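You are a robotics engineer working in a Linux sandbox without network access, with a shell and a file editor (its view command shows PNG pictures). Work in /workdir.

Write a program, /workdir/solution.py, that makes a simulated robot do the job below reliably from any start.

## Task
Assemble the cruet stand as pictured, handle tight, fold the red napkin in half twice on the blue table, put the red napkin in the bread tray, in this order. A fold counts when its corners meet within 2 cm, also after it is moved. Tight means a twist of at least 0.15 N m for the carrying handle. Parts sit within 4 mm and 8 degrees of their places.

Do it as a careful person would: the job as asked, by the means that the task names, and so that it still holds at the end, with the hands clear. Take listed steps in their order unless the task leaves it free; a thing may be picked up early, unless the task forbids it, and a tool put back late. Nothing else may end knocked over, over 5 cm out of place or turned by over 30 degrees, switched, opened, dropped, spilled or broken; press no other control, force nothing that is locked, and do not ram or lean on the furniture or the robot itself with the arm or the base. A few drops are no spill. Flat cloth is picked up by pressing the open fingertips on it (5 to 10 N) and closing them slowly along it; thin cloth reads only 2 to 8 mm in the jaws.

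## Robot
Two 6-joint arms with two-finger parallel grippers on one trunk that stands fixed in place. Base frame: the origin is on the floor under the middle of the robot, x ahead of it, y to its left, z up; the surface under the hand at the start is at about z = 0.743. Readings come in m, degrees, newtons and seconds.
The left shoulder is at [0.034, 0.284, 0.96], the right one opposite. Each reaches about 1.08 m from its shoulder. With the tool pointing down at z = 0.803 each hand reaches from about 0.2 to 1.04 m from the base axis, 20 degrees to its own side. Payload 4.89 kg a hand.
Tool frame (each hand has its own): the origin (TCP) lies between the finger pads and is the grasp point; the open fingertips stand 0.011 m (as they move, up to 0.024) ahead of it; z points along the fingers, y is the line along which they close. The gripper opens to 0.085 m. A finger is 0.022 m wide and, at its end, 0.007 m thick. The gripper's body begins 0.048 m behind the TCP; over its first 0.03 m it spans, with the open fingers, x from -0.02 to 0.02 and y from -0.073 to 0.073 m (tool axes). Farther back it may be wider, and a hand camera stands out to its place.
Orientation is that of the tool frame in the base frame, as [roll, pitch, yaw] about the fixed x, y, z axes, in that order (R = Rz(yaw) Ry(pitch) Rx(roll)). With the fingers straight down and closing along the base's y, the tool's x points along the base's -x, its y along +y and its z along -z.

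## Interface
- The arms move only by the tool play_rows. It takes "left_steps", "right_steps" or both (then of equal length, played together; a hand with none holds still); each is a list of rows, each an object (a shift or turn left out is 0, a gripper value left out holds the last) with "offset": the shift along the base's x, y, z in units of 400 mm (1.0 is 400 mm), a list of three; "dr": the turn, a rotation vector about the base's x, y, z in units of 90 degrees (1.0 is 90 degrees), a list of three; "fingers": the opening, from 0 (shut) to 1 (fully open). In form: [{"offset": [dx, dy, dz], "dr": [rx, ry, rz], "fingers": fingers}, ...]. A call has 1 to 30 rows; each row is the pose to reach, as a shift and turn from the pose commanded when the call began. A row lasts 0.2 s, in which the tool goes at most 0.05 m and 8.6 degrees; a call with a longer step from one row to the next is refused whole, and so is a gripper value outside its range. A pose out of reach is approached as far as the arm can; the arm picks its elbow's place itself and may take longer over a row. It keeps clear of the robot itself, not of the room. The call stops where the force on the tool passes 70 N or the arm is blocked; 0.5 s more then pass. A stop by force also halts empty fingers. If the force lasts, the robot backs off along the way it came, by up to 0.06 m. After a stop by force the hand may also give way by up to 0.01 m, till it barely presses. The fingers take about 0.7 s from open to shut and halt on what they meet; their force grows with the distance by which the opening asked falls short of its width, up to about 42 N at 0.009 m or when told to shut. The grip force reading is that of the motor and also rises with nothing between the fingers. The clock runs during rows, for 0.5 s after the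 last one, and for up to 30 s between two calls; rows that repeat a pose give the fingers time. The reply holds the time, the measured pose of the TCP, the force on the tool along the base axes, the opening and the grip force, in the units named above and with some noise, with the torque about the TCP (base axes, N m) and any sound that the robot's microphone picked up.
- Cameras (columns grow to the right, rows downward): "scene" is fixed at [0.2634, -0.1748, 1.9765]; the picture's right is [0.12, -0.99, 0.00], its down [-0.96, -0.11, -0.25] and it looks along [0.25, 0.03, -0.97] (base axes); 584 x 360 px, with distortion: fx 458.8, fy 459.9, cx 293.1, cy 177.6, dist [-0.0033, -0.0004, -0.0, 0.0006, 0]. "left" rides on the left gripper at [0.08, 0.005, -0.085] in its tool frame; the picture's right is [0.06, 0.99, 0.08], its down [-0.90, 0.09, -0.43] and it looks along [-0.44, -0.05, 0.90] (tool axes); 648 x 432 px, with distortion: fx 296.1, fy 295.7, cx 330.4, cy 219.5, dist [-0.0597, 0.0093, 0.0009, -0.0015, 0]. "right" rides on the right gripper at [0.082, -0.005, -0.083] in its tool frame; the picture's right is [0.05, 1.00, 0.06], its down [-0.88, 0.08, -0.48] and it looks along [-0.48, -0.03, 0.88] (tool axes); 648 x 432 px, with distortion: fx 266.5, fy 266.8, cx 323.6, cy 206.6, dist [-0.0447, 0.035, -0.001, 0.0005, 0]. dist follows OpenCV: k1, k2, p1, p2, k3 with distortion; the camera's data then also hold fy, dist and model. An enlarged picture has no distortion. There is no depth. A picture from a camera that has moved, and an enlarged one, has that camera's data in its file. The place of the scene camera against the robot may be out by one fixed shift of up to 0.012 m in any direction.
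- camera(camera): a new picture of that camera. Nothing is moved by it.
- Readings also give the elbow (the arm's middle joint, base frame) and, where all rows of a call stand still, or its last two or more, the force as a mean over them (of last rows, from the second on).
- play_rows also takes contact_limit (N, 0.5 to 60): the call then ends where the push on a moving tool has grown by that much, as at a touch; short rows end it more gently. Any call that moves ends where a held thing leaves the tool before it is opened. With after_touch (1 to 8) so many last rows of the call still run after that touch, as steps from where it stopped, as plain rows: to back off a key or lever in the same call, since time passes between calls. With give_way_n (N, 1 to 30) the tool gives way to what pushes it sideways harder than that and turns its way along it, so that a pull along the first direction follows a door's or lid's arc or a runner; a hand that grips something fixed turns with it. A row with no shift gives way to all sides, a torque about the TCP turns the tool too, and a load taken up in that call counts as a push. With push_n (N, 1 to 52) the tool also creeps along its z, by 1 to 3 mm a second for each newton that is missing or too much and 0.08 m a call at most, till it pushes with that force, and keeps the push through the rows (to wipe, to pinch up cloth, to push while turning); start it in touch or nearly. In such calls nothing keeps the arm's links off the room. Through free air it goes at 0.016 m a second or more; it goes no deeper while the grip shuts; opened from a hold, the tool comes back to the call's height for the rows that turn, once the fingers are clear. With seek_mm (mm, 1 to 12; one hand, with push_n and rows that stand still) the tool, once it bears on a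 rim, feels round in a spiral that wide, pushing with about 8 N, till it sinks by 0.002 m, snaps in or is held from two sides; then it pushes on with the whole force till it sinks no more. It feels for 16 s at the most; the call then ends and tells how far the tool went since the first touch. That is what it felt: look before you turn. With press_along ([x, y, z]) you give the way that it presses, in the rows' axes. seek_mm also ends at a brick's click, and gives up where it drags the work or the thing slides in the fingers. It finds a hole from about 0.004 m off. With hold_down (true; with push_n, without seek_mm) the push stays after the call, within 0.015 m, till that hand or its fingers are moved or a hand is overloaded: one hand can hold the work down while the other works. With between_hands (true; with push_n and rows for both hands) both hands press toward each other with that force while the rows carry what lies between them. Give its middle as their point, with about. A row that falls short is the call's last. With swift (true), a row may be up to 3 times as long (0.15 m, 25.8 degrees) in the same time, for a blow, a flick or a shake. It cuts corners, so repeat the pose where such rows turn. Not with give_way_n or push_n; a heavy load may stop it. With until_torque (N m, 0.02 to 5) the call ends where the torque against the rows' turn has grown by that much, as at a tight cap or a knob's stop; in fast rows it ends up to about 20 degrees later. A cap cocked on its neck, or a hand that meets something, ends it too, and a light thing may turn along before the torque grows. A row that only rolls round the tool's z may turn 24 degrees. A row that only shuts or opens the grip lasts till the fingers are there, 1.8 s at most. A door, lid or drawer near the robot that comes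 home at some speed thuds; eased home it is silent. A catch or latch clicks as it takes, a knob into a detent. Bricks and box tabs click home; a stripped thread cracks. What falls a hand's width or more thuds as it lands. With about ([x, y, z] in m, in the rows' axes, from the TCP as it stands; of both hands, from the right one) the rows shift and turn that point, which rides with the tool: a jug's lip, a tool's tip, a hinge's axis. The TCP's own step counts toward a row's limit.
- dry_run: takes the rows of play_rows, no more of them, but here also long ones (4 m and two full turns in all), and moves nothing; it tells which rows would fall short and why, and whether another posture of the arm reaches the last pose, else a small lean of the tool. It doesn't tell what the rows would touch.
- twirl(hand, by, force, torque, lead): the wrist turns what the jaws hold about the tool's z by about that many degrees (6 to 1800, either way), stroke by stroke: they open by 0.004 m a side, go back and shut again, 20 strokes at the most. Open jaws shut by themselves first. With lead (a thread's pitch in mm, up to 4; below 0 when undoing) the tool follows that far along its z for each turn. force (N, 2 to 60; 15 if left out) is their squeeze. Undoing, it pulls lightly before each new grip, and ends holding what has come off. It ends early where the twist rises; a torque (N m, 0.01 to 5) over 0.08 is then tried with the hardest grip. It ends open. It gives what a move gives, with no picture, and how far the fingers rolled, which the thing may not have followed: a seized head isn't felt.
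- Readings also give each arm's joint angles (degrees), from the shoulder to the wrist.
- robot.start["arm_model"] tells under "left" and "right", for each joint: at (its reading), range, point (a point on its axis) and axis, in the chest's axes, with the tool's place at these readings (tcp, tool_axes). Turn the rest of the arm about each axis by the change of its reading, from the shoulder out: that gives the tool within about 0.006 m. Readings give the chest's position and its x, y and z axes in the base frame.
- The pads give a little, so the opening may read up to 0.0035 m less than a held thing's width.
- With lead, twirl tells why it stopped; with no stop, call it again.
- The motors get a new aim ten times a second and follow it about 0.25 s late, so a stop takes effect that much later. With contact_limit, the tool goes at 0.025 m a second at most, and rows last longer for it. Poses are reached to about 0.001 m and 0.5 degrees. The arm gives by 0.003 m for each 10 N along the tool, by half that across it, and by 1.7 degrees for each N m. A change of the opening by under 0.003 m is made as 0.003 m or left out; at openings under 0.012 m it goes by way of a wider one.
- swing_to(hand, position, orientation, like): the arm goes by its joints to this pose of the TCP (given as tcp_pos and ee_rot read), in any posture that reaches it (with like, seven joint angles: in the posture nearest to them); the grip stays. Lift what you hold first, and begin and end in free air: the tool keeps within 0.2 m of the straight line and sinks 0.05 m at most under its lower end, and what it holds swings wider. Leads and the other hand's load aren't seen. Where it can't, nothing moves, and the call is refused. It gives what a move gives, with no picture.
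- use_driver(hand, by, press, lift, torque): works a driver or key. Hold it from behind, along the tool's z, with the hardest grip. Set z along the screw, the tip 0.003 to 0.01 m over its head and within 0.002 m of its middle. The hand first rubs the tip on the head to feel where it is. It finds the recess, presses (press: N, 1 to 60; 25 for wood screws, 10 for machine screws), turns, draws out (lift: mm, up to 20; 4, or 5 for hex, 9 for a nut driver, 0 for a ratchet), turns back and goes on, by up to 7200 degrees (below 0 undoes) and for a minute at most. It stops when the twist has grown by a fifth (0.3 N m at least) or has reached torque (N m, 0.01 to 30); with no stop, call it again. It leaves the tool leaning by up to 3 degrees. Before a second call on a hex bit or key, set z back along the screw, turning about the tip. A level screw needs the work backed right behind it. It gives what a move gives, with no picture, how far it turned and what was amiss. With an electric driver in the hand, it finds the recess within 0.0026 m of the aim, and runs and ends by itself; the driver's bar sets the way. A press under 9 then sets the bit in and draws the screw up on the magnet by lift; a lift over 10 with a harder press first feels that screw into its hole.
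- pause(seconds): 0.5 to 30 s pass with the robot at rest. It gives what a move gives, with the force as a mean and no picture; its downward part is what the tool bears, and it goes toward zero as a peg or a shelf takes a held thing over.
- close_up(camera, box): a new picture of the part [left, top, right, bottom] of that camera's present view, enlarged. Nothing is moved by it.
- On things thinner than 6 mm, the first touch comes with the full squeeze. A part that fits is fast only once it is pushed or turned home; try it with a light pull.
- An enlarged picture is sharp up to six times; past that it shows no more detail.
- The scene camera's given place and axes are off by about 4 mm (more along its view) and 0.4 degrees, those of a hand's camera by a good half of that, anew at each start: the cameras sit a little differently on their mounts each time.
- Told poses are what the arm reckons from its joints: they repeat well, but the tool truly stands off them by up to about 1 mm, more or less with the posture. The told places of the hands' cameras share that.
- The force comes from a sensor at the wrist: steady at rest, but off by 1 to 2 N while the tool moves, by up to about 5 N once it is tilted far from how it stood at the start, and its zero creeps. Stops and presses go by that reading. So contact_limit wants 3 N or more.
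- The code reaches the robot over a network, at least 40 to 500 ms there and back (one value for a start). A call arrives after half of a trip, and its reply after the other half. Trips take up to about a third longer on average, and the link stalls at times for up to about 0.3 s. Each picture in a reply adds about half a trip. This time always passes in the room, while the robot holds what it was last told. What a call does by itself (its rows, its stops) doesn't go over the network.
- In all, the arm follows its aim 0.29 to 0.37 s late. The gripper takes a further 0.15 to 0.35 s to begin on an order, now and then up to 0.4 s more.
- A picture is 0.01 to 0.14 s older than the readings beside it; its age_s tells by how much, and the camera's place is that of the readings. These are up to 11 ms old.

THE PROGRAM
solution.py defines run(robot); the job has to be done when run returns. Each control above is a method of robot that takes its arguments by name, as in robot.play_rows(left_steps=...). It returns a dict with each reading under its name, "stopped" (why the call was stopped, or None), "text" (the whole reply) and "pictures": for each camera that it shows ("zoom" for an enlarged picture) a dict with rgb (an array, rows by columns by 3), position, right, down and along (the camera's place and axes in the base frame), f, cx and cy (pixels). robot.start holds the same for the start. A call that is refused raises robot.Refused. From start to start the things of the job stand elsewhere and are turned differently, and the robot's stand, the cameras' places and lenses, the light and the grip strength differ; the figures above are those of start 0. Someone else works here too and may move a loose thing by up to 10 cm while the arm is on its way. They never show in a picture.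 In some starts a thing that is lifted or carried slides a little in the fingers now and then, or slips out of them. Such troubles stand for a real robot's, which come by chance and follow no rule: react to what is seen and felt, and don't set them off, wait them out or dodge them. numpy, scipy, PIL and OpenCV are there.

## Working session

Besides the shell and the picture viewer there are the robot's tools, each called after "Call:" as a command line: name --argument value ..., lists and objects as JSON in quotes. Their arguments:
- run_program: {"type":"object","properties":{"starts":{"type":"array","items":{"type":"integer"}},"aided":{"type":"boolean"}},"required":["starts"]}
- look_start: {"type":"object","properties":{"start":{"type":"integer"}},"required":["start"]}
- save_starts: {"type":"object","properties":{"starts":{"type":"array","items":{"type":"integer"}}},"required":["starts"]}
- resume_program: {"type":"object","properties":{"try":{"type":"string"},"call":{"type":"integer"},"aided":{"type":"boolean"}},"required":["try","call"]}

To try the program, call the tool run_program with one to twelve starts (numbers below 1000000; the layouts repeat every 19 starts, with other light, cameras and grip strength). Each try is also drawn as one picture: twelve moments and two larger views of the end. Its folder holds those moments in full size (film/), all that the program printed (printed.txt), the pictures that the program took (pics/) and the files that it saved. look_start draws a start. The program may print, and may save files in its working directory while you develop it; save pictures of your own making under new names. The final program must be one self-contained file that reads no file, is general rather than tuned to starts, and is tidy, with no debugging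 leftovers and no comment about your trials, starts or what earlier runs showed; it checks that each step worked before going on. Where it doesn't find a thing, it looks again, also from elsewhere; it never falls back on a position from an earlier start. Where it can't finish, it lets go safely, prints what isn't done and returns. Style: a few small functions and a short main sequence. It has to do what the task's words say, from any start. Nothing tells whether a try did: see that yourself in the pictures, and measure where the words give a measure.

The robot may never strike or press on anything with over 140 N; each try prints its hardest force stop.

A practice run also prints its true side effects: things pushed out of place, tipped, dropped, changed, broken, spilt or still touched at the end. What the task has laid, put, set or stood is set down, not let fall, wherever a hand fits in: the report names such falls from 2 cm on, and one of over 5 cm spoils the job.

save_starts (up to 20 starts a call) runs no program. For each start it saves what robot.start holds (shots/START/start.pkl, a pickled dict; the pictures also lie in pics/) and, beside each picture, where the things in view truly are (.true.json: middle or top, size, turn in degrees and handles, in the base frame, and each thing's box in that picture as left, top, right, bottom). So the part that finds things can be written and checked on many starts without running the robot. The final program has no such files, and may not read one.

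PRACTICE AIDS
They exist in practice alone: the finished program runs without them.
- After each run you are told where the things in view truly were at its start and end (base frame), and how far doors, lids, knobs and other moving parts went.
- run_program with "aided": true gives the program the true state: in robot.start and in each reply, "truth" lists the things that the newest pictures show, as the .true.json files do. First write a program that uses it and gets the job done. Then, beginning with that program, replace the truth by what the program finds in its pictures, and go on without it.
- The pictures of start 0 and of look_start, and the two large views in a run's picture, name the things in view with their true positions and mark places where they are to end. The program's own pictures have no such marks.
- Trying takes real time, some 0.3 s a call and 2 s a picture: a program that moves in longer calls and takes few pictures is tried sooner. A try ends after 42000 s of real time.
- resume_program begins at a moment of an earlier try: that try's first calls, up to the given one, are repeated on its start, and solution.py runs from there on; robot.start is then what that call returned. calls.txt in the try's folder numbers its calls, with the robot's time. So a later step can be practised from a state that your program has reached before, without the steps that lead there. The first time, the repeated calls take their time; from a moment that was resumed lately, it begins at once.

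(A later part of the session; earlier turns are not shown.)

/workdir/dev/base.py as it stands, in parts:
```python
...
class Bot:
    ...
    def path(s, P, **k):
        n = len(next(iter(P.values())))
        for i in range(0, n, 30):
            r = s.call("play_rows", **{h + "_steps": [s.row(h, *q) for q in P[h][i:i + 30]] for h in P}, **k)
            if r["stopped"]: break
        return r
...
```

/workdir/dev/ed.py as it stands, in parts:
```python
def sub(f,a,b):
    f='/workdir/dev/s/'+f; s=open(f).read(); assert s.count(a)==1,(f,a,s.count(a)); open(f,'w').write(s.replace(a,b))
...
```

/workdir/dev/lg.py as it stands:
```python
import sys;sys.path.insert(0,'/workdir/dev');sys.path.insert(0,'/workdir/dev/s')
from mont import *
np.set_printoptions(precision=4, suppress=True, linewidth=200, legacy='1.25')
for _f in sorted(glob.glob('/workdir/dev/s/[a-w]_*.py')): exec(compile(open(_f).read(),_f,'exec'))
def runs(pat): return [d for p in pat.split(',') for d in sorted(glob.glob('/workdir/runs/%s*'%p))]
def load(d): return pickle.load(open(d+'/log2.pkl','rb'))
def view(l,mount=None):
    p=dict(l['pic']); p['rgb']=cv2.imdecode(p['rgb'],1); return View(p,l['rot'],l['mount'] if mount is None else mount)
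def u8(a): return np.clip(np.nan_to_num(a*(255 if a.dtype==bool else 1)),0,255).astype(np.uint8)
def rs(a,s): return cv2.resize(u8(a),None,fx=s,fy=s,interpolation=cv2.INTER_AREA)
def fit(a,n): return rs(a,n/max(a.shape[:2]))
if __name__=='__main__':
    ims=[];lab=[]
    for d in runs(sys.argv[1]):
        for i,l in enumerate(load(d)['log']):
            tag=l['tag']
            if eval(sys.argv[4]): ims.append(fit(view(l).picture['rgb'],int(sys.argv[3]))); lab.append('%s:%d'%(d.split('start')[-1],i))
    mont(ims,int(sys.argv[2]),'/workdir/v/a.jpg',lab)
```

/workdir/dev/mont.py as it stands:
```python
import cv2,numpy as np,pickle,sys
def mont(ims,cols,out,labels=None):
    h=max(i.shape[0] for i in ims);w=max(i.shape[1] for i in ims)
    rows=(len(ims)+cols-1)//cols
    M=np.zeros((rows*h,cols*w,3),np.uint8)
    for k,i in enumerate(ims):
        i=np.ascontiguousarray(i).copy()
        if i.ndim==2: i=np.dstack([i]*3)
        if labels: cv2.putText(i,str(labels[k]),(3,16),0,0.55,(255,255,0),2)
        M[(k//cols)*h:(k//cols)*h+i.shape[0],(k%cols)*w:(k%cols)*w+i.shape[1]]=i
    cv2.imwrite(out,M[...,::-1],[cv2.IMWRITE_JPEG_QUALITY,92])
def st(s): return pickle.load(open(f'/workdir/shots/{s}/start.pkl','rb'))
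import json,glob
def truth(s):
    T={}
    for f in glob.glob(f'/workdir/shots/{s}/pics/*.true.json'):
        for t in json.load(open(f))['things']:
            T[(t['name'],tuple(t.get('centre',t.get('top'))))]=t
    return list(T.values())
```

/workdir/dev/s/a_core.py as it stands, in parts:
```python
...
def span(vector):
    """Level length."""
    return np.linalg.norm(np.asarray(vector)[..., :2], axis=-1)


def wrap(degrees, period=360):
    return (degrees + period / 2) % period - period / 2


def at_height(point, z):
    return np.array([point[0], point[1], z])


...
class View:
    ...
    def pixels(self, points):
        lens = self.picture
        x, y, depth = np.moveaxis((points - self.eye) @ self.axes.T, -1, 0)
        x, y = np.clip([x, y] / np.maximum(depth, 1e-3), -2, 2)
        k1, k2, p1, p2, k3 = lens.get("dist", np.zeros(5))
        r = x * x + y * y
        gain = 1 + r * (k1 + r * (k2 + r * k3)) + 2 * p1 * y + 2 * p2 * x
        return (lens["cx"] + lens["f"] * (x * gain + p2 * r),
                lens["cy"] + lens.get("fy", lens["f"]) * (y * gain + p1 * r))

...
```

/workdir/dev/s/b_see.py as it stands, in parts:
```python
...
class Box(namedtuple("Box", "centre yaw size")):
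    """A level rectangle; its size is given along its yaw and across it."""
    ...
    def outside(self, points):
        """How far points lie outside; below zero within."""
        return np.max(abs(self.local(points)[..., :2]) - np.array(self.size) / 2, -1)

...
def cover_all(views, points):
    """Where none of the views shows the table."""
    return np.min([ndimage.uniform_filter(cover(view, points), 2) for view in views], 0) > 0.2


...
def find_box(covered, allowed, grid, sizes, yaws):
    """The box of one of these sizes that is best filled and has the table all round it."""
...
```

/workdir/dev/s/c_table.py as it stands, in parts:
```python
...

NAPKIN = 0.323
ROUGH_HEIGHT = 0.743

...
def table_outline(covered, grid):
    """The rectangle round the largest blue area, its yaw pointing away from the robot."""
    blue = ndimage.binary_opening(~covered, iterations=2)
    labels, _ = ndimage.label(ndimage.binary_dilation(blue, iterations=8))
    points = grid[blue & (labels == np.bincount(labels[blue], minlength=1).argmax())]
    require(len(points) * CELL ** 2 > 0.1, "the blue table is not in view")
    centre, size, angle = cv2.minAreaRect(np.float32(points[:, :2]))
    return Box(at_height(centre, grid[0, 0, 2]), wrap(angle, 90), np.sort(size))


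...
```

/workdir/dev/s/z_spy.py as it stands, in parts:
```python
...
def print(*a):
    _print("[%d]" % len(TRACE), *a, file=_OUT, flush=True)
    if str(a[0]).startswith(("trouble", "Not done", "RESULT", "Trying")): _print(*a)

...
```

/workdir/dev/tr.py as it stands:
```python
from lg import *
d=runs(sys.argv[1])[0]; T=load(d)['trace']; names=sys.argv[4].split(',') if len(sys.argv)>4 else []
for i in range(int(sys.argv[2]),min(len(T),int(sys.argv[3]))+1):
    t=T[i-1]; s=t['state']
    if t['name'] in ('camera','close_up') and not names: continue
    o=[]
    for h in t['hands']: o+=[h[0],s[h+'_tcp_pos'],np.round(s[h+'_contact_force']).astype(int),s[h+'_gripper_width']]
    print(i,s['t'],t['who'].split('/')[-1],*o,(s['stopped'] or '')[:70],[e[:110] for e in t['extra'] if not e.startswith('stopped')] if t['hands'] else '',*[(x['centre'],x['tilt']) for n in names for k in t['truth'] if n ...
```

```bash
cd /workdir/dev; cat > t21.py <<'E'
from lg import *
import os
out={}
for f in sorted(glob.glob('/workdir/runs/*/log2.pkl')):
    d=os.path.dirname(f)
    try: L=load(d)['log']
    except Exception as e: continue
    if len(L)<6 or not all('find_table' in l['tag'] and 'calib' not in l['tag'] for l in L[2:6]): continue
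    t=None
    for l in L:
        if 'blue table' in l['truth']: t=l['truth']['blue table'][0]; break
    if t is None: continue
    out[os.path.basename(d)]=dict(views=[dict(pic=l['pic'],rot=l['rot'],mount=np.zeros(6)) for l in L[:6]],t=t,mounts=[next((l['mount'] for l in L[14:] if l['cam']==c),None) for c in ('left','right')])
pickle.dump(out,open('tables.pkl','wb')); print(len(out), list(out))
print(t)
E
python t21.py; ls /workdir/runs/054_start1914/pics | head -20; cat /workdir/runs/054_start1914/pics/$(ls /workdir/runs/054_start1914/pics | grep json | head -1)
```

```text
68 ['026_start38', '026_start40', '026_start44', '026_start56', '027_start38', '027_start44', '027_start49', '027_start56', '028_start39', '028_start41', '028_start42', '028_start45', '029_start39', '029_start41', '029_start42', '029_start45', '030_start38', '030_start44', '030_start46', '030_start47', '030_start48', '030_start50', '030_start51', '030_start56', '031_start38', '031_start44', '032_start38', '032_start44', '032_start56', '033_start2', '033_start9', '034_start2', '034_start9', '039_start0', '039_start2', '042_start38', '042_start9', '043_start10', '043_start18', '043_start7', '043_start9', '046_start1', '046_start10', '046_start18', '049_start119', '049_start59', '049_start60', '049_start61', '049_start63', '049_start64', '049_start65', '049_start68', '051_start119', '051_start18', '051_start64', '051_start9', '052_start119', '052_start18', '052_start61', '052_start64', '052_start9', '053_start39', '053_start42', '053_start45', '055_start1901', '055_start1905', '055_start1913', '055_start1914']
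{'name': 'blue table', 'top': [0.713, -0.01, 0.731], 'size': [1.01, 0.595], 'yaw': -88.0}
000_left.json
000_left.png
000_right.json
000_right.png
000_scene.json
000_scene.png
001_left.json
001_left.png
002_right.json
002_right.png
004_left.json
004_left.png
005_right.json
005_right.png
008_left.json
008_left.png
009_right.json
009_right.png
017_right.json
017_right.png
{"position": [0.5125, 0.4838, 1.0793], "right": [0.028, 0.998, 0.0572], "down": [0.863, -0.053, 0.5024], "along": [0.5044, 0.0352, -0.8627], "f": 294.2, "cx": 313.5, "cy": 211.2, "fy": 294.9, "dist": [-0.0448, -0.0078, 0.0002, 0.0, 0], "model": "radial", "age_s": 0.035}
```

```bash
cd /workdir/dev; cat > t22.py <<'E'
from lg import *
D=pickle.load(open('tables.pkl','rb'))
seen=set(); ims=[];lab=[]; C={}
for k,e in D.items():
    s=k.split('start')[1]
    if s in seen: continue
    seen.add(s)
    views=[view(l) for l in e['views']]
    t=e['t']; z=t['top'][2]
    grid = Box(np.array([0.72, 0, ROUGH_HEIGHT]), 0, (1.0, 1.7)).grid()
    cov=cover_all(views,grid)
    tb=table_outline(cov,grid)
    table = tb._replace(centre=at_height(tb.centre, z), size=tb.size + 0.1)
    t2=table_outline(cover_all(views, table.grid()), table.grid())
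    print(s,int(s)%19,t['size'],t['top'],wrap(t['yaw'],90),'|',t2.centre[:2]-t['top'][:2],round(t2.yaw-wrap(t['yaw'],90),1),t2.size-t['size'][::-1])
    C[s]=cov
    im=np.dstack([u8(~cov)]*3)
    im[abs(t2.outside(grid))<0.002]=(255,0,0)
    ims.append(rs(im[::-1,::-1],0.4)); lab.append(s)
mont(ims,5,'/workdir/v/a.jpg',lab)
E
python t22.py
```

```text
38 0 [1.01, 0.595] [0.711, -0.152, 0.743] -3.0 | [-0.0021  0.0015] -0.4 [0.019 0.014]
40 2 [1.01, 0.595] [0.686, 0.081, 0.749] 3.0 | [-0.0042 -0.0052] -0.3 [0.025 0.022]
44 6 [1.01, 0.595] [0.807, -0.11, 0.738] 0.0 | [-0.0004  0.0047] -0.5 [0.017 0.01 ]
56 18 [1.01, 0.595] [0.878, -0.014, 0.736] -1.0 | [-0.0028  0.0032] -0.1 [0.013 0.016]
49 11 [1.01, 0.595] [0.751, 0.111, 0.745] 3.0 | [-0.0014 -0.0002] 0.1 [0.013 0.012]
39 1 [1.01, 0.595] [0.85, -0.074, 0.735] -2.0 | [-0.0049 -0.0021] 0.3 [0.017 0.024]
41 3 [1.01, 0.595] [0.76, -0.032, 0.746] 1.0 | [-0.0075  0.0016] 0.0 [0.013 0.016]
42 4 [1.01, 0.595] [0.747, -0.099, 0.737] -3.0 | [0.0006 0.0005] 0.0 [0.017 0.014]
45 7 [1.01, 0.595] [0.879, -0.045, 0.75] -1.0 | [-0.0033 -0.0043] 0.4 [0.023 0.022]
46 8 [1.01, 0.595] [0.763, 0.064, 0.744] 0.0 | [ 0.0002 -0.0012] 0.3 [0.023 0.014]
47 9 [1.01, 0.595] [0.825, -0.15, 0.732] -3.0 | [ 0.0507 -0.1144] 1.5 [0.1427 0.2512]
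48 10 [1.01, 0.595] [0.745, -0.177, 0.747] -5.0 | [-0.0014  0.0062] 0.3 [0.0152 0.0071]
50 12 [1.01, 0.595] [0.836, -0.12, 0.732] -1.0 | [-0.0004  0.0036] 0.0 [0.027 0.018]
51 13 [1.01, 0.595] [0.776, -0.018, 0.738] -4.0 | [-0.0007  0.0002] 0.1 [0.019 0.022]
2 2 [1.01, 0.595] [0.686, 0.08, 0.749] 3.0 | [0.0037 0.0016] 0.0 [0.021 0.018]
9 9 [1.01, 0.595] [0.825, -0.15, 0.732] -3.0 | [ 0.0019 -0.0014] 0.2 [0.023 0.02 ]
0 0 [1.01, 0.595] [0.711, -0.152, 0.743] -3.0 | [0.0063 0.0043] -0.0 [0.027 0.028]
10 10 [1.01, 0.595] [0.745, -0.177, 0.747] -5.0 | [0.0041 0.0016] 0.2 [0.021 0.022]
18 18 [1.01, 0.595] [0.878, -0.014, 0.736] -1.0 | [-0.0889  0.0037] 0.3 [-0.117  0.016]
7 7 [1.01, 0.595] [0.879, -0.045, 0.75] -1.0 | [-0.0043  0.0007] 0.4 [0.021 0.012]
1 1 [1.01, 0.595] [0.85, -0.074, 0.735] -2.0 | [-0.0134  0.0047] 0.3 [0.031 0.016]
119 5 [1.01, 0.595] [0.746, -0.065, 0.749] 1.0 | [-0.0014  0.027 ] -0.1 [0.015 0.062]
59 2 [1.01, 0.595] [0.686, 0.08, 0.749] 3.0 | [-0.0001  0.0043] -0.1 [0.021 0.018]
60 3 [1.01, 0.595] [0.76, -0.032, 0.746] 1.0 | [-0.002   0.0006] -0.4 [0.017 0.02 ]
61 4 [1.01, 0.595] [0.747, -0.099, 0.737] -3.0 | [-0.0012 -0.0011] 0.3 [0.021 0.024]
63 6 [1.01, 0.595] [0.807, -0.11, 0.738] 0.0 | [-0.0009  0.001 ] -0.1 [0.015 0.012]
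64 7 [1.01, 0.595] [0.879, -0.045, 0.75] -1.0 | [0.0032 0.0032] 0.3 [0.025 0.02 ]
65 8 [1.01, 0.595] [0.763, 0.064, 0.744] 0.0 | [ 0.0028 -0.0029] 0.4 [0.023 0.018]
68 11 [1.01, 0.595] [0.751, 0.111, 0.745] 3.0 | [ 0.0074 -0.0033] 0.2 [0.027 0.026]
1901 1 [1.01, 0.595] [0.85, -0.074, 0.735] -2.0 | [-0.0014  0.    ] -0.3 [0.019 0.006]
1905 5 [1.01, 0.595] [0.746, -0.065, 0.749] 1.0 | [-0.0017  0.0924] -0.4 [0.021 0.196]
1913 13 [1.01, 0.595] [0.776, -0.018, 0.738] -4.0 | [-0.0017  0.0021] 0.4 [0.011 0.012]
1914 14 [1.01, 0.595] [0.713, -0.01, 0.731] 2.0 | [-0.112 -0.186] -2.0 [0.267 0.398]
```

View /workdir/v/a.jpg

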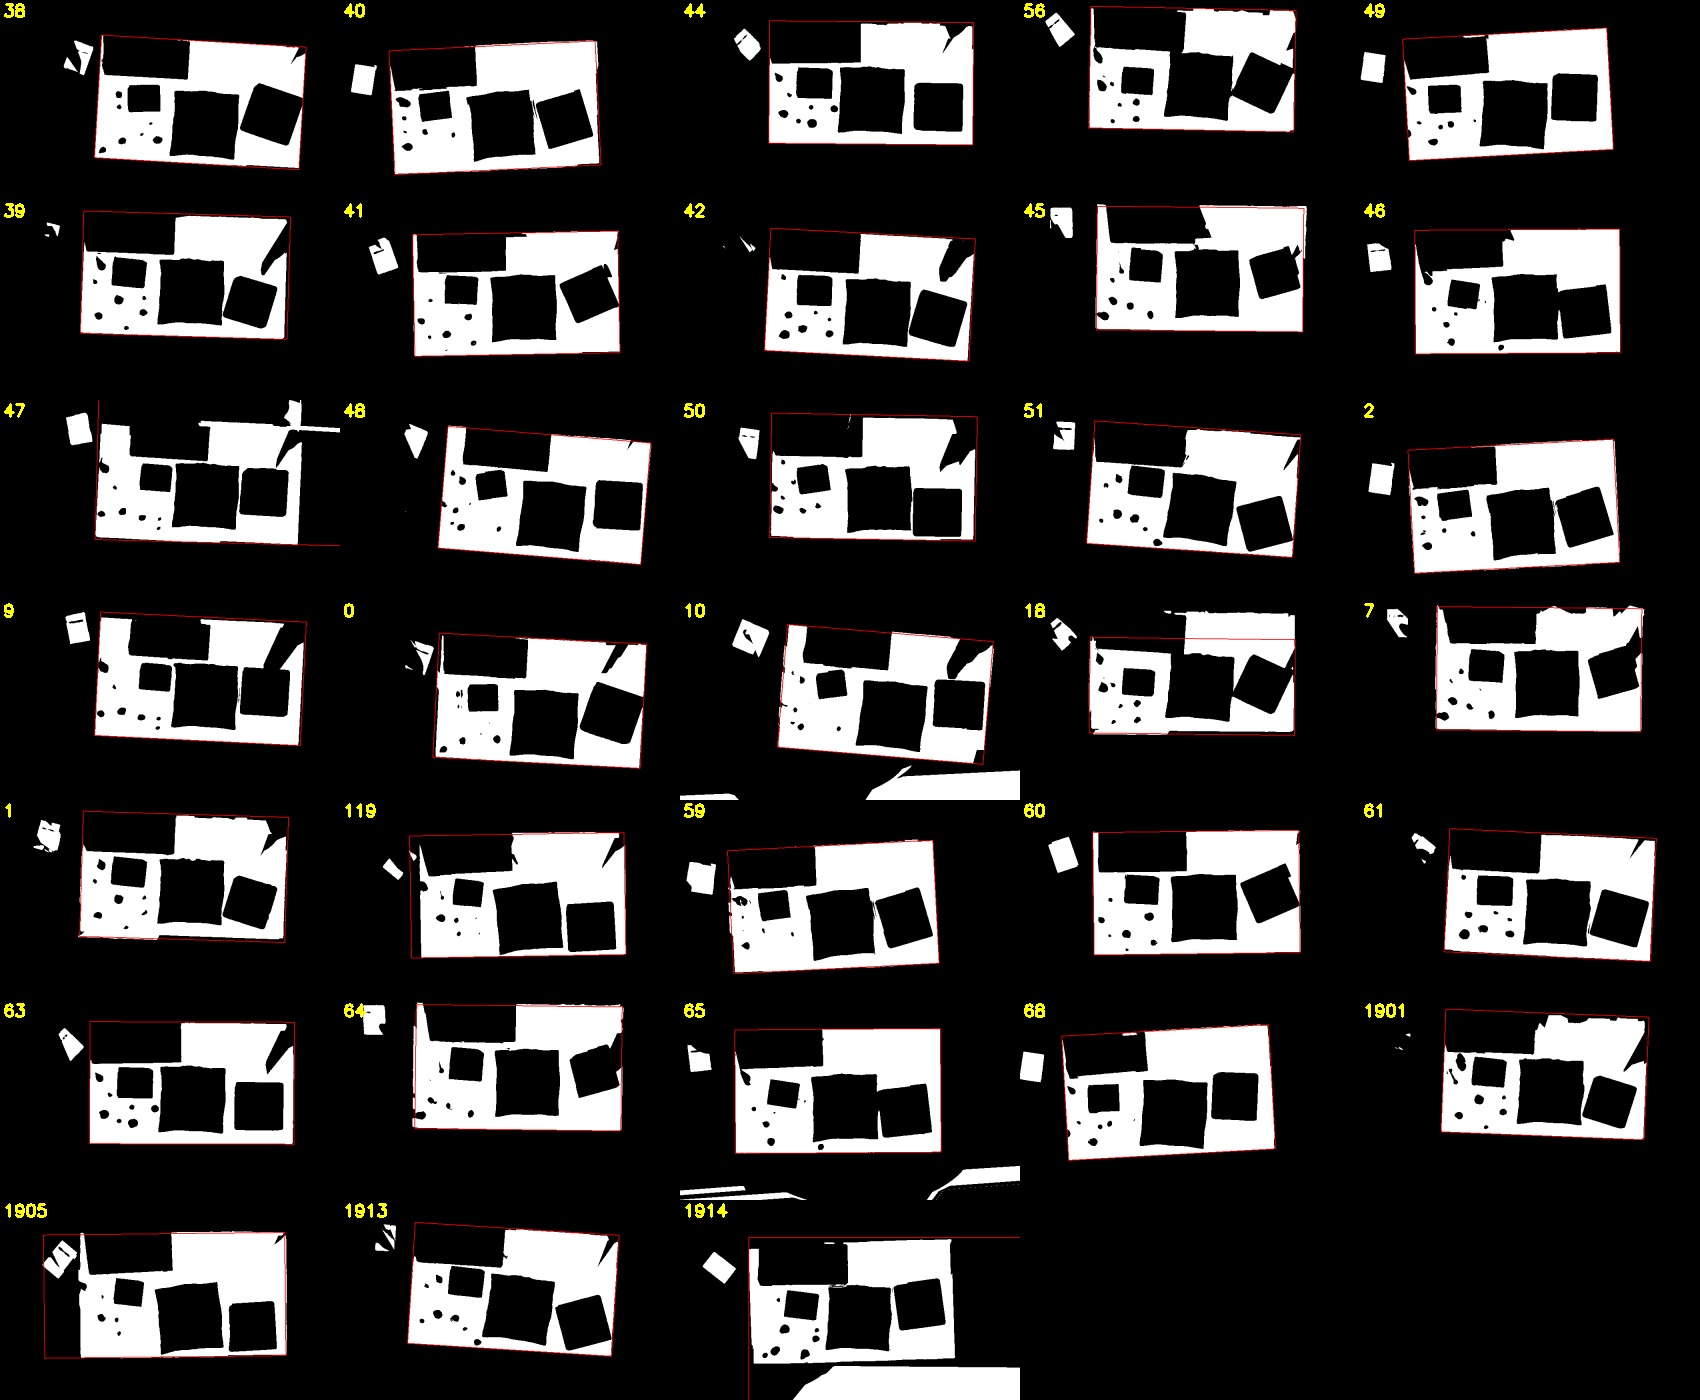

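```bash
cd /workdir/dev; python lg.py 055_start1914 3 520 "i<6 or 'front_edge' in tag"
```

```text
(no output)
```

View /workdir/v/a.jpg

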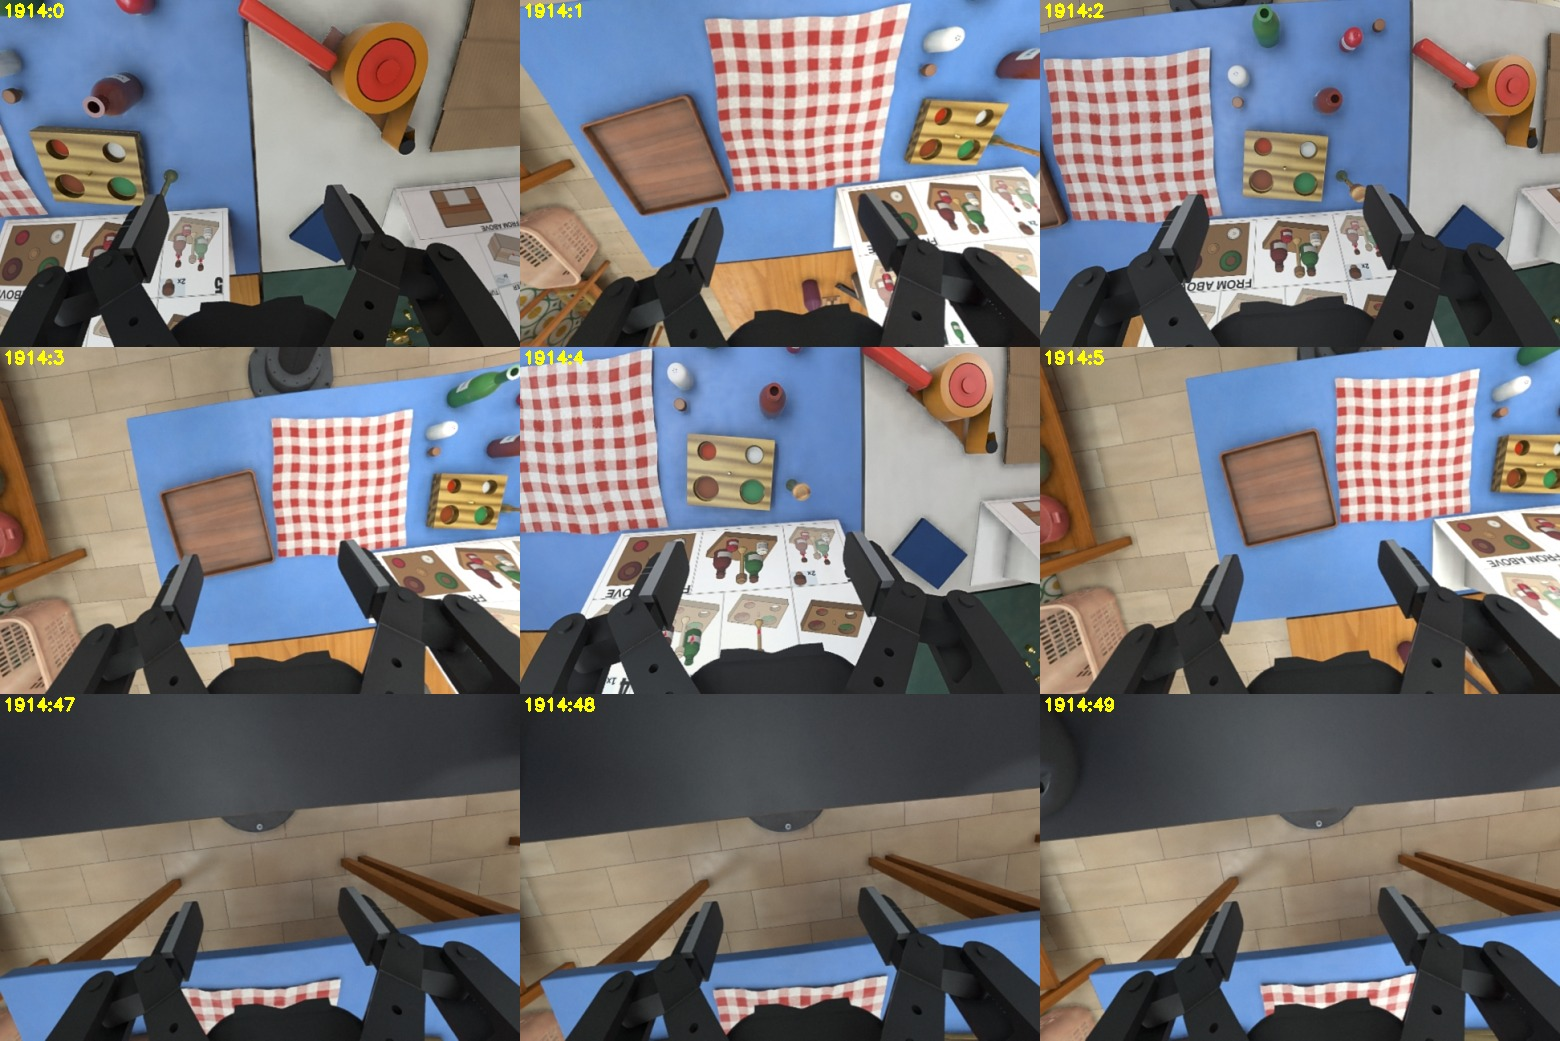

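```bash
cd /workdir/dev; cat > t23.py <<'E'
from lg import *
D=pickle.load(open('tables.pkl','rb'))
seen=set()
for k,e in D.items():
    s=k.split('start')[1]
    if s in seen: continue
    seen.add(s)
    o=[]
    for l in e['views'][:2]:
        p=l['pic']; k1,k2=p['dist'][:2]; rho=np.linspace(0,2.83,300); rd=rho*(1+k1*rho**2+k2*rho**4)
        o+=[p['f'],k1,k2,'peak r2 %.2f rd %.2f end %.2f'%(rho[rd.argmax()]**2,rd.max()*p['f'],rd[-1]*p['f'])]
    print(s,*o)
E
python t23.py
```

```text
38 218.3 -0.0113 0.0188 peak r2 8.01 rd 1306.86 end 1306.86 267.0 -0.0438 0.0209 peak r2 8.01 rd 1503.50 end 1503.50
40 255.8 -0.009 -0.0081 peak r2 4.66 rd 431.91 end 295.62 276.8 -0.0278 0.015 peak r2 8.01 rd 1362.62 end 1362.62
44 240.9 -0.0547 0.0177 peak r2 8.01 rd 1157.08 end 1157.08 288.7 -0.0235 -0.0023 peak r2 6.77 rd 552.48 end 542.72
56 275.8 -0.051 -0.0011 peak r2 5.47 rd 443.86 end 406.64 262.0 -0.0099 0.0171 peak r2 8.01 rd 1495.93 end 1495.93
49 284.4 -0.0185 -0.0036 peak r2 6.06 rd 529.06 end 499.75 277.2 -0.0064 0.0027 peak r2 8.01 rd 880.13 end 880.13
39 277.5 -0.0598 0.0068 peak r2 8.01 rd 751.74 end 751.74 224.7 -0.0279 0.0186 peak r2 8.01 rd 1252.47 end 1252.47
41 246.1 -0.0515 0.0178 peak r2 8.01 rd 1204.38 end 1204.38 294.4 -0.0742 0.0047 peak r2 8.01 rd 589.21 end 589.21
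42 297.7 -0.0549 0.018 peak r2 8.01 rd 1444.77 end 1444.77 288.2 -0.0483 0.0055 peak r2 8.01 rd 787.84 end 787.84
45 264.2 -0.0285 0.0073 peak r2 8.01 rd 927.12 end 927.12 281.2 -0.0364 -0.0015 peak r2 6.39 rd 501.96 end 487.24
46 274.1 -0.0347 0.01 peak r2 8.01 rd 1057.68 end 1057.68 243.3 -0.0765 0.0246 peak r2 8.01 rd 1353.13 end 1353.13
47 304.1 -0.0333 -0.014 peak r2 3.13 rd 408.14 end -141.73 243.5 -0.0667 0.0306 peak r2 8.01 rd 1673.54 end 1673.54
48 244.7 -0.0009 0.0056 peak r2 8.01 rd 936.25 end 936.25 258.2 -0.0697 0.0294 peak r2 8.01 rd 1700.77 end 1700.77
50 285.1 -0.0283 -0.0012 peak r2 7.64 rd 562.45 end 561.86 288.0 -0.0762 0.0294 peak r2 8.01 rd 1854.63 end 1854.63
51 234.1 -0.0032 0.0078 peak r2 8.01 rd 976.98 end 976.98 217.0 -0.0285 0.0194 peak r2 8.01 rd 1238.11 end 1238.11
2 290.3 -0.0331 0.0023 peak r2 8.01 rd 724.96 end 724.96 264.0 -0.0328 0.016 peak r2 8.01 rd 1317.61 end 1317.61
9 264.4 -0.0022 -0.0029 peak r2 8.01 rd 595.88 end 595.88 273.5 -0.0269 0.0052 peak r2 8.01 rd 865.42 end 865.42
0 296.1 -0.0597 0.0093 peak r2 8.01 rd 937.17 end 937.17 266.5 -0.0447 0.035 peak r2 8.01 rd 2177.35 end 2177.35
10 276.0 -0.0022 -0.0141 peak r2 3.73 rd 424.10 end 60.90 291.7 -0.0396 0.0144 peak r2 8.01 rd 1326.18 end 1326.18
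18 277.4 -0.0702 0.031 peak r2 8.01 rd 1904.66 end 1904.66 237.1 -0.0505 0.0193 peak r2 8.01 rd 1230.27 end 1230.27
7 229.2 -0.027 0.0062 peak r2 8.01 rd 766.33 end 766.33 225.2 -0.0366 0.0159 peak r2 8.01 rd 1100.48 end 1100.48
1 222.6 -0.0238 0.0078 peak r2 8.01 rd 825.06 end 825.06 280.4 -0.0138 0.0035 peak r2 8.01 rd 883.98 end 883.98
119 288.6 -0.0268 0.0086 peak r2 8.01 rd 1091.97 end 1091.97 260.0 -0.0288 0.0052 peak r2 8.01 rd 811.50 end 811.50
59 271.4 -0.0596 0.0351 peak r2 8.01 rd 2130.66 end 2130.66 268.3 -0.0771 0.0192 peak r2 8.01 rd 1225.53 end 1225.53
60 230.2 -0.002 0.0162 peak r2 8.01 rd 1317.97 end 1317.97 223.0 -0.0079 0.018 peak r2 8.01 rd 1319.79 end 1319.79
61 242.6 -0.0533 0.0242 peak r2 8.01 rd 1459.19 end 1459.19 244.3 -0.0066 -0.0076 peak r2 4.86 rd 424.62 end 317.79
63 277.8 -0.0157 0.0246 peak r2 8.01 rd 1927.83 end 1927.83 240.1 -0.019 0.0225 peak r2 8.01 rd 1556.72 end 1556.72
64 255.9 -0.0031 -0.0069 peak r2 5.25 rd 465.29 end 385.70 236.1 -0.0212 0.0005 peak r2 8.01 rd 576.15 end 576.15
65 238.6 -0.0193 0.0112 peak r2 8.01 rd 1055.95 end 1055.95 295.0 -0.0116 -0.0141 peak r2 3.51 rd 434.17 end 2.24
68 283.8 -0.0169 0.0029 peak r2 8.01 rd 843.84 end 843.84 262.4 -0.0518 0.0189 peak r2 8.01 rd 1334.76 end 1334.76
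1901 264.0 -0.0738 0.0285 peak r2 8.01 rd 1671.31 end 1671.31 259.7 -0.0202 0.0064 peak r2 8.01 rd 917.76 end 917.76
1905 238.9 -0.0509 0.0215 peak r2 8.01 rd 1332.84 end 1332.84 255.4 -0.0696 0.0286 peak r2 8.01 rd 1645.81 end 1645.81
1913 296.5 -0.0481 -0.0014 peak r2 5.47 rd 481.95 end 440.50 222.9 -0.0642 0.0322 peak r2 8.01 rd 1609.33 end 1609.33
1914 294.2 -0.0448 -0.0078 peak r2 3.62 rd 411.76 end 117.30 244.8 -0.0771 0.023 peak r2 8.01 rd 1287.05 end 1287.05
```

```bash
cd /workdir/dev; cat ed.py; cat > e1.py <<'E'
from ed import *
sub('a_core.py',"r = x * x + y * y\n","r = np.minimum(x * x + y * y, 3)\n")
sub('c_table.py','''    """The rectangle round the largest blue area, its yaw pointing away from the robot."""
    blue = ndimage.binary_opening(~covered, iterations=2)
    labels, _ = ndimage.label(ndimage.binary_dilation(blue, iterations=8))
    points = grid[blue & (labels == np.bincount(labels[blue], minlength=1).argmax())]
''','''    """The rectangle round the table-sized blue area, its yaw pointing away from the robot."""
    blue = ndimage.binary_opening(~covered, iterations=2)
    near = span(grid - grid.mean((0, 1))) < 0.4
    rough = find_box(blue, near, grid, [TABLE], range(-15, 16))
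    points = grid[blue & (rough.outside(grid) < 0.015)]
''')
sub('c_table.py','NAPKIN = 0.323\n','TABLE, NAPKIN = (0.61, 1.025), 0.323\n')
E
python e1.py; time python t22.py | cut -d'|' -f2
```

```text
def sub(f,a,b):
    f='/workdir/dev/s/'+f; s=open(f).read(); assert s.count(a)==1,(f,a,s.count(a)); open(f,'w').write(s.replace(a,b))
def cut(f,a,b,new):
    f='/workdir/dev/s/'+f; s=open(f).read(); i=s.index(a); j=s.index(b,i) if b else len(s); open(f,'w').write(s[:i]+new+s[j:])
 [-0.0021  0.0015] -0.4 [0.019 0.014]
 [-0.0042 -0.0052] -0.3 [0.025 0.022]
 [-0.0004  0.0047] -0.5 [0.017 0.01 ]
 [0.0004 0.0012] 0.0 [0.019 0.016]
 [-0.0014 -0.0002] 0.1 [0.013 0.012]
 [-0.0049 -0.0021] 0.3 [0.017 0.024]
 [-0.0075  0.0016] 0.0 [0.013 0.016]
 [0.0006 0.0005] 0.0 [0.017 0.014]
 [-0.0033 -0.0045] 0.5 [0.023 0.022]
 [ 0.0002 -0.0012] 0.3 [0.023 0.014]
 [-0.0048  0.0026] 0.4 [0.023 0.01 ]
 [-0.0014  0.0062] 0.3 [0.0152 0.0071]
 [-0.0004  0.0036] 0.0 [0.027 0.018]
 [-0.0007  0.0002] 0.1 [0.019 0.022]
 [0.0037 0.0016] 0.0 [0.021 0.018]
 [ 0.0019 -0.0014] 0.2 [0.023 0.02 ]
 [0.0063 0.0043] -0.0 [0.027 0.028]
 [0.0041 0.0016] 0.2 [0.021 0.022]
 [-0.015  0.003] 1.0 [0.027 0.02 ]
 [-0.0043  0.0007] 0.4 [0.021 0.012]
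 [-0.0134  0.0047] 0.3 [0.031 0.016]
 [-0.0011  0.009 ] -0.1 [0.015 0.026]
 [-0.0001  0.0043] -0.1 [0.021 0.018]
 [-0.002   0.0006] -0.4 [0.017 0.02 ]
 [-0.0012 -0.0011] 0.3 [0.021 0.024]
 [-0.0009  0.001 ] -0.1 [0.015 0.012]
 [0.003  0.0044] 0.3 [0.0268 0.0205]
 [ 0.0028 -0.0029] 0.4 [0.023 0.018]
 [ 0.0074 -0.0033] 0.2 [0.027 0.026]
 [-0.0014  0.    ] -0.3 [0.019 0.006]
 [-0.0011  0.0083] -0.2 [0.019 0.028]
 [-0.0017  0.0021] 0.4 [0.011 0.012]
 [0.0012 0.0017] -0.2 [0.017 0.016]
real	3m5.291s
user	3m3.090s
sys	0m1.849s
```

```bash
cd /workdir/dev; sed -i 's/\[TABLE\], range(-15, 16))/[TABLE], range(-12, 13))/' s/c_table.py; grep -n "" ../runs/055_start1913/out.txt | cut -c1-210 | sed -n '45,120p'
```

```text
45:[178] examine [0.5758 0.2266 0.7382] cork [90]
46:[178] ('cork', 0, 10, 10, array([0.015]), 0.015)
47:[182] carry 0.15034194594536843
48:[186] short [ 0.0003 -0.0004  0.0008] [0.8, 0.2, 1.2]
49:[187] pushed [ 0.0008 -0.0004  0.0007] [0.3, 0.4, 6.9] 
50:[194] cork -0.0007781746387126587 snap
51:[198] seated vinegar cruet vinegar cruet 0.9 [ 0.0006 -0.0007  0.    ]
52:[200] examine [0.6166 0.4407 0.7382] cork [90]
53:[200] ('cork', 0, -20, -20, array([0.015]), 0.015)
54:[204] carry 0.18034194594536845
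55:[206] Trying again: the cork slipped out of the fingers
56:[223] examine [0.8315 0.2059 0.7648] salt pot [44, 44, -10, 33, 58, 53, 58, 48]
57:[226] examine [0.8426 0.2232 0.7648] oil cruet [-10, 25, -10, 2, 62, 45, 32, 44]
58:[229] examine [0.8026 0.2558 0.7648] handle [-10, -10, -10, -10, 44, 55, 54, -7]
59:[232] examine [0.8513 0.2027 0.7648] vinegar cruet [-10, 52, -10, -10, 65, 64, 50, 36]
60:[235] examine [0.8182 0.2809 0.7648] oil cruet [27, 31, -10, 29, 58, 52, 55, 41]
61:[237] examine [0.5798 0.3141 0.7382] cork [-10, -10, -10, 90]
62:[237] [('cork', array([0.5786, 0.3139, 0.7607]), array([-0., -0., -1.]))] Box(centre=array([0.8072, 0.2227, 0.7648]), yaw=-5.116211090289597, size=array([0.1343, 0.1627]))
63:[239] seated vinegar cruet vinegar cruet 0.9 [ 0.0003 -0.001   0.    ]
64:[241] examine [0.5786 0.3139 0.7382] cork [90]
65:[241] stand_up cork 0.026997372792790974 0.02104670450439435 -54.99999999999998 35
66:[248] Trying again: the cork is not in the fingers
67:[264] examine [0.8259 0.2123 0.7648] handle [-10, 83, -10, 17]
68:[267] examine [0.8388 0.2275 0.7648] oil cruet [-10, 21, -10, 6, 62, 41, 38, 33]
69:[270] examine [0.8613 0.202  0.7648] vinegar cruet [-10, 19, -10, 44, 70, 44, 44, 37]
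70:[273] examine [0.8013 0.2679 0.7648] salt pot [-10, -10, -10, 21, 51, 44, 52, 28]
71:[276] examine [0.8127 0.1951 0.7648] vinegar cruet [42, 37, -10, 33, 70, 64, 44, 55]
72:[279] examine [0.8078 0.2435 0.7648] salt pot [-10, 12, -10, 44, 39, 41, 58, 39]
73:[281] examine [0.5779 0.3162 0.7382] cork [-10, -10, -10, 90]
74:[281] [('cork', array([0.5763, 0.3155, 0.7607]), array([-0., -0., -1.]))] Box(centre=array([0.8074, 0.2222, 0.7648]), yaw=-5.2041727336198, size=array([0.1342, 0.1627]))
75:[283] seated vinegar cruet vinegar cruet 0.9 [ 0.0004 -0.0004  0.    ]
76:[285] examine [0.5763 0.3155 0.7382] cork [90]
77:[285] stand_up cork 0.026997372792790974 0.02104670450439435 -54.99999999999998 35
78:[292] Trying again: the cork is not in the fingers
79:[308] examine [0.826  0.2143 0.7648] handle [-10, 85, 8, 8]
80:[311] examine [0.839  0.2295 0.7648] oil cruet [-10, 25, -10, 8, 64, 44, 30, 41]
81:[314] examine [0.8532 0.2005 0.7648] handle [46, 42, -10, 37, 55, 69, 65, 41]
82:[317] examine [0.813  0.1991 0.7648] vinegar cruet [48, 58, -10, 31, 64, 53, 54, 44]
83:[320] examine [0.8013 0.2679 0.7648] oil cruet [-10, -10, -10, 21, 58, 50, 52, 34]
84:[322] examine [0.5738 0.3144 0.7382] cork [-10, -10, -10, 90]
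85:[322] [('cork', array([0.5733, 0.3157, 0.7607]), array([-0., -0., -1.]))] Box(centre=array([0.8074, 0.223 , 0.7648]), yaw=-5.167143739101562, size=array([0.1341, 0.1626]))
86:[324] seated vinegar cruet vinegar cruet 0.9 [ 0.0001 -0.0016  0.    ]
87:[326] examine [0.5733 0.3157 0.7382] cork [90]
88:[326] stand_up cork 0.026997372792790974 0.02104670450439435 -54.99999999999998 35
89:[333] Trying again: the cork is not in the fingers
90:[349] examine [0.8253 0.2043 0.7648] handle [50, 77, -10, 33]
91:[352] examine [0.827  0.2302 0.7648] oil cruet [-10, 25, -10, 12, 59, 38, 36, 37]
92:[355] examine [0.8454 0.205  0.7648] vinegar cruet [-10, 42, -10, 37, 62, 58, 46, 45]
93:[358] examine [0.8098 0.2434 0.7648] handle [-10, 54, -10, 27, 30, 52, 40, 39]
94:[361] examine [0.8471 0.231  0.7648] oil cruet [-10, -10, -10, 25, 64, 55, 38, 42]
95:[364] examine [0.804  0.1836 0.7648] vinegar cruet [33, 35, 17, 35, 61, 53, 57, 55]
96:[366] examine [0.5699 0.3167 0.7382] cork [-10, -10, -10, 90]
97:[366] [('cork', array([0.57  , 0.3177, 0.7607]), array([-0., -0., -1.]))] Box(centre=array([0.8076, 0.2228, 0.7648]), yaw=-5.160252159941792, size=array([0.1343, 0.1628]))
98:[368] seated vinegar cruet vinegar cruet 0.9 [-0.0002 -0.0011  0.    ]
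99:[370] examine [0.57   0.3177 0.7382] cork [90]
100:[370] stand_up cork 0.026997372792790974 0.02104670450439435 -54.99999999999998 35
101:[377] Trying again: the cork is not in the fingers
102:[394] examine [0.8234 0.2044 0.7648] handle [46, 52, -10, 25, 50, 44, 46, 47]
103:[397] examine [0.827  0.2302 0.7648] oil cruet [-10, 23, -10, 17, 61, 49, 30, -7]
104:[400] examine [0.8454 0.205  0.7648] vinegar cruet [42, 31, -10, -10, 64, 60, -2, 48]
105:[403] examine [0.847  0.229  0.7648] oil cruet [-10, 31, -10, 8, 64, 50, 35, 45]
106:[406] examine [0.8098 0.2434 0.7648] handle [-10, 27, -10, 31, 36, 53, 36, 41]
107:[409] examine [0.8057 0.1795 0.7648] vinegar cruet [-10, 40, -10, 29, 58, 52, 47, 47]
108:[411] examine [0.5681 0.3188 0.7382] cork [-10, -10, -10, 87]
109:[411] [('cork', array([0.5674, 0.3193, 0.7607]), array([-0., -0., -1.]))] Box(centre=array([0.8074, 0.2226, 0.7648]), yaw=-5.214972611360296, size=array([0.1344, 0.1629]))
110:[413] seated vinegar cruet vinegar cruet 0.9 [ 0.0003 -0.0007  0.    ]
111:[415] examine [0.5674 0.3193 0.7382] cork [87]
112:[415] stand_up cork 0.026997372792790974 0.02104670450439435 -54.99999999999998 35
113:[422] Not done: assembling the cruet stand, folding the napkin, laying it in the bread tray (the cork is not in the fingers)
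```

```bash
cd /workdir/dev; python tr.py 055_start1913 240 249 cork | cut -c1-250; python tr.py 055_start1913 286 292 cork | cut -c1-250; python lg.py 055_start1913 4 330 "l['call'] in (237,241,285,326)"; cat > t24.py <<'E'
from lg import *
T=load(runs('055_start1913')[0])['trace']
for i in range(242,248):
    s=T[i-1]['state']; print(i,s['left_tcp_pos'],s['left_ee_rot'],s['left_gripper_width'],s['left_finger_force'])
print({k:v for k,v in T[241]['truth'].items() if 'cork' in k})
E
python t24.py
```

```text
240 451.3 play l [0.6367, 0.3139, 0.9594] [0 0 1] 0.0  [] ([0.844, 0.263, 0.848], 0) ([0.579, 0.312, 0.75], 180)
241 451.3 look_down   ([0.844, 0.263, 0.848], 0) ([0.579, 0.312, 0.75], 180)
242 453.9 play l [0.6051, 0.329, 0.9387] [0 0 2] 0.0347  [] ([0.844, 0.263, 0.848], 0) ([0.579, 0.312, 0.75], 180)
243 455.5 play l [0.6036, 0.3291, 0.8129] [0 0 1] 0.0347  [] ([0.844, 0.263, 0.848], 0) ([0.579, 0.312, 0.75], 180)
244 458.2 play l [0.604, 0.3293, 0.7648] [0 0 1] 0.0347  [] ([0.844, 0.263, 0.848], 0) ([0.579, 0.312, 0.75], 180)
245 460.8 grip l [0.6041, 0.3293, 0.7644] [0 0 2] 0.0  [] ([0.844, 0.263, 0.848], 0) ([0.577, 0.314, 0.75], 180)
246 462.7 grip l [0.6041, 0.3293, 0.7644] [0 0 2] 0.0329  [] ([0.844, 0.263, 0.848], 0) ([0.577, 0.314, 0.75], 180)
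247 464.3 play l [0.6044, 0.3292, 0.8142] [0 0 1] 0.0329  [] ([0.844, 0.263, 0.848], 0) ([0.577, 0.314, 0.75], 180)
248 465.9 play l [0.6049, 0.3294, 0.9635] [0 1 2] 0.0329  [] ([0.844, 0.263, 0.848], 0) ([0.577, 0.314, 0.75], 180)
249 468.0 play l [0.6282, 0.137, 0.9892] [0 0 0] 0.0329  [] ([0.844, 0.263, 0.848], 0) ([0.577, 0.314, 0.75], 180)
286 537.4 play l [0.602, 0.3305, 0.9388] [0 0 2] 0.036  [] ([0.844, 0.263, 0.848], 0) ([0.577, 0.314, 0.75], 180)
287 539.0 play l [0.6016, 0.3303, 0.8137] [0 0 1] 0.036  [] ([0.844, 0.263, 0.848], 0) ([0.577, 0.314, 0.75], 180)
288 541.8 play l [0.6013, 0.3303, 0.7644] [0 0 2] 0.036  [] ([0.844, 0.263, 0.848], 0) ([0.577, 0.314, 0.75], 180)
289 543.9 grip l [0.6012, 0.3303, 0.7643] [-1  1  2] 0.0  [] ([0.844, 0.263, 0.848], 0) ([0.574, 0.314, 0.75], 180)
290 545.9 grip l [0.6012, 0.3303, 0.7644] [-1  1  2] 0.0329  [] ([0.844, 0.263, 0.848], 0) ([0.574, 0.314, 0.75], 180)
291 547.5 play l [0.6012, 0.3304, 0.8139] [0 0 2] 0.0329  [] ([0.844, 0.263, 0.848], 0) ([0.574, 0.314, 0.75], 180)
292 549.0 play l [0.6012, 0.3305, 0.9636] [0 0 2] 0.0329  [] ([0.844, 0.263, 0.848], 0) ([0.574, 0.314, 0.75], 180)
242 [0.6051, 0.329, 0.9387] [179.7, -55.0, -149.8] 0.0347 0.2
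243 [0.6036, 0.3291, 0.8129] [179.9, -55.2, -149.8] 0.0347 0.0
244 [0.604, 0.3293, 0.7648] [-179.9, -55.1, -150.3] 0.0347 0.1
245 [0.6041, 0.3293, 0.7644] [-179.9, -55.1, -150.3] 0.0 26.7
246 [0.6041, 0.3293, 0.7644] [-179.9, -55.1, -150.3] 0.0329 0.1
247 [0.6044, 0.3292, 0.8142] [-179.9, -55.0, -150.3] 0.0329 0.0
{'cork stopper': [{'name': 'cork stopper', 'centre': [0.844, 0.263, 0.848], 'size': [0.021, 0.021, 0.023], 'yaw': -54.0, 'tilt': 0, 'foot_top_z': [0.836, 0.86]}, {'name': 'cork stopper', 'centre': [0.579, 0.312, 0.75], 'size': [0.021, 0.021, 0.023], 'yaw': 104.0, 'tilt': 180, 'foot_top_z': [0.738, 0.762]}]}
```

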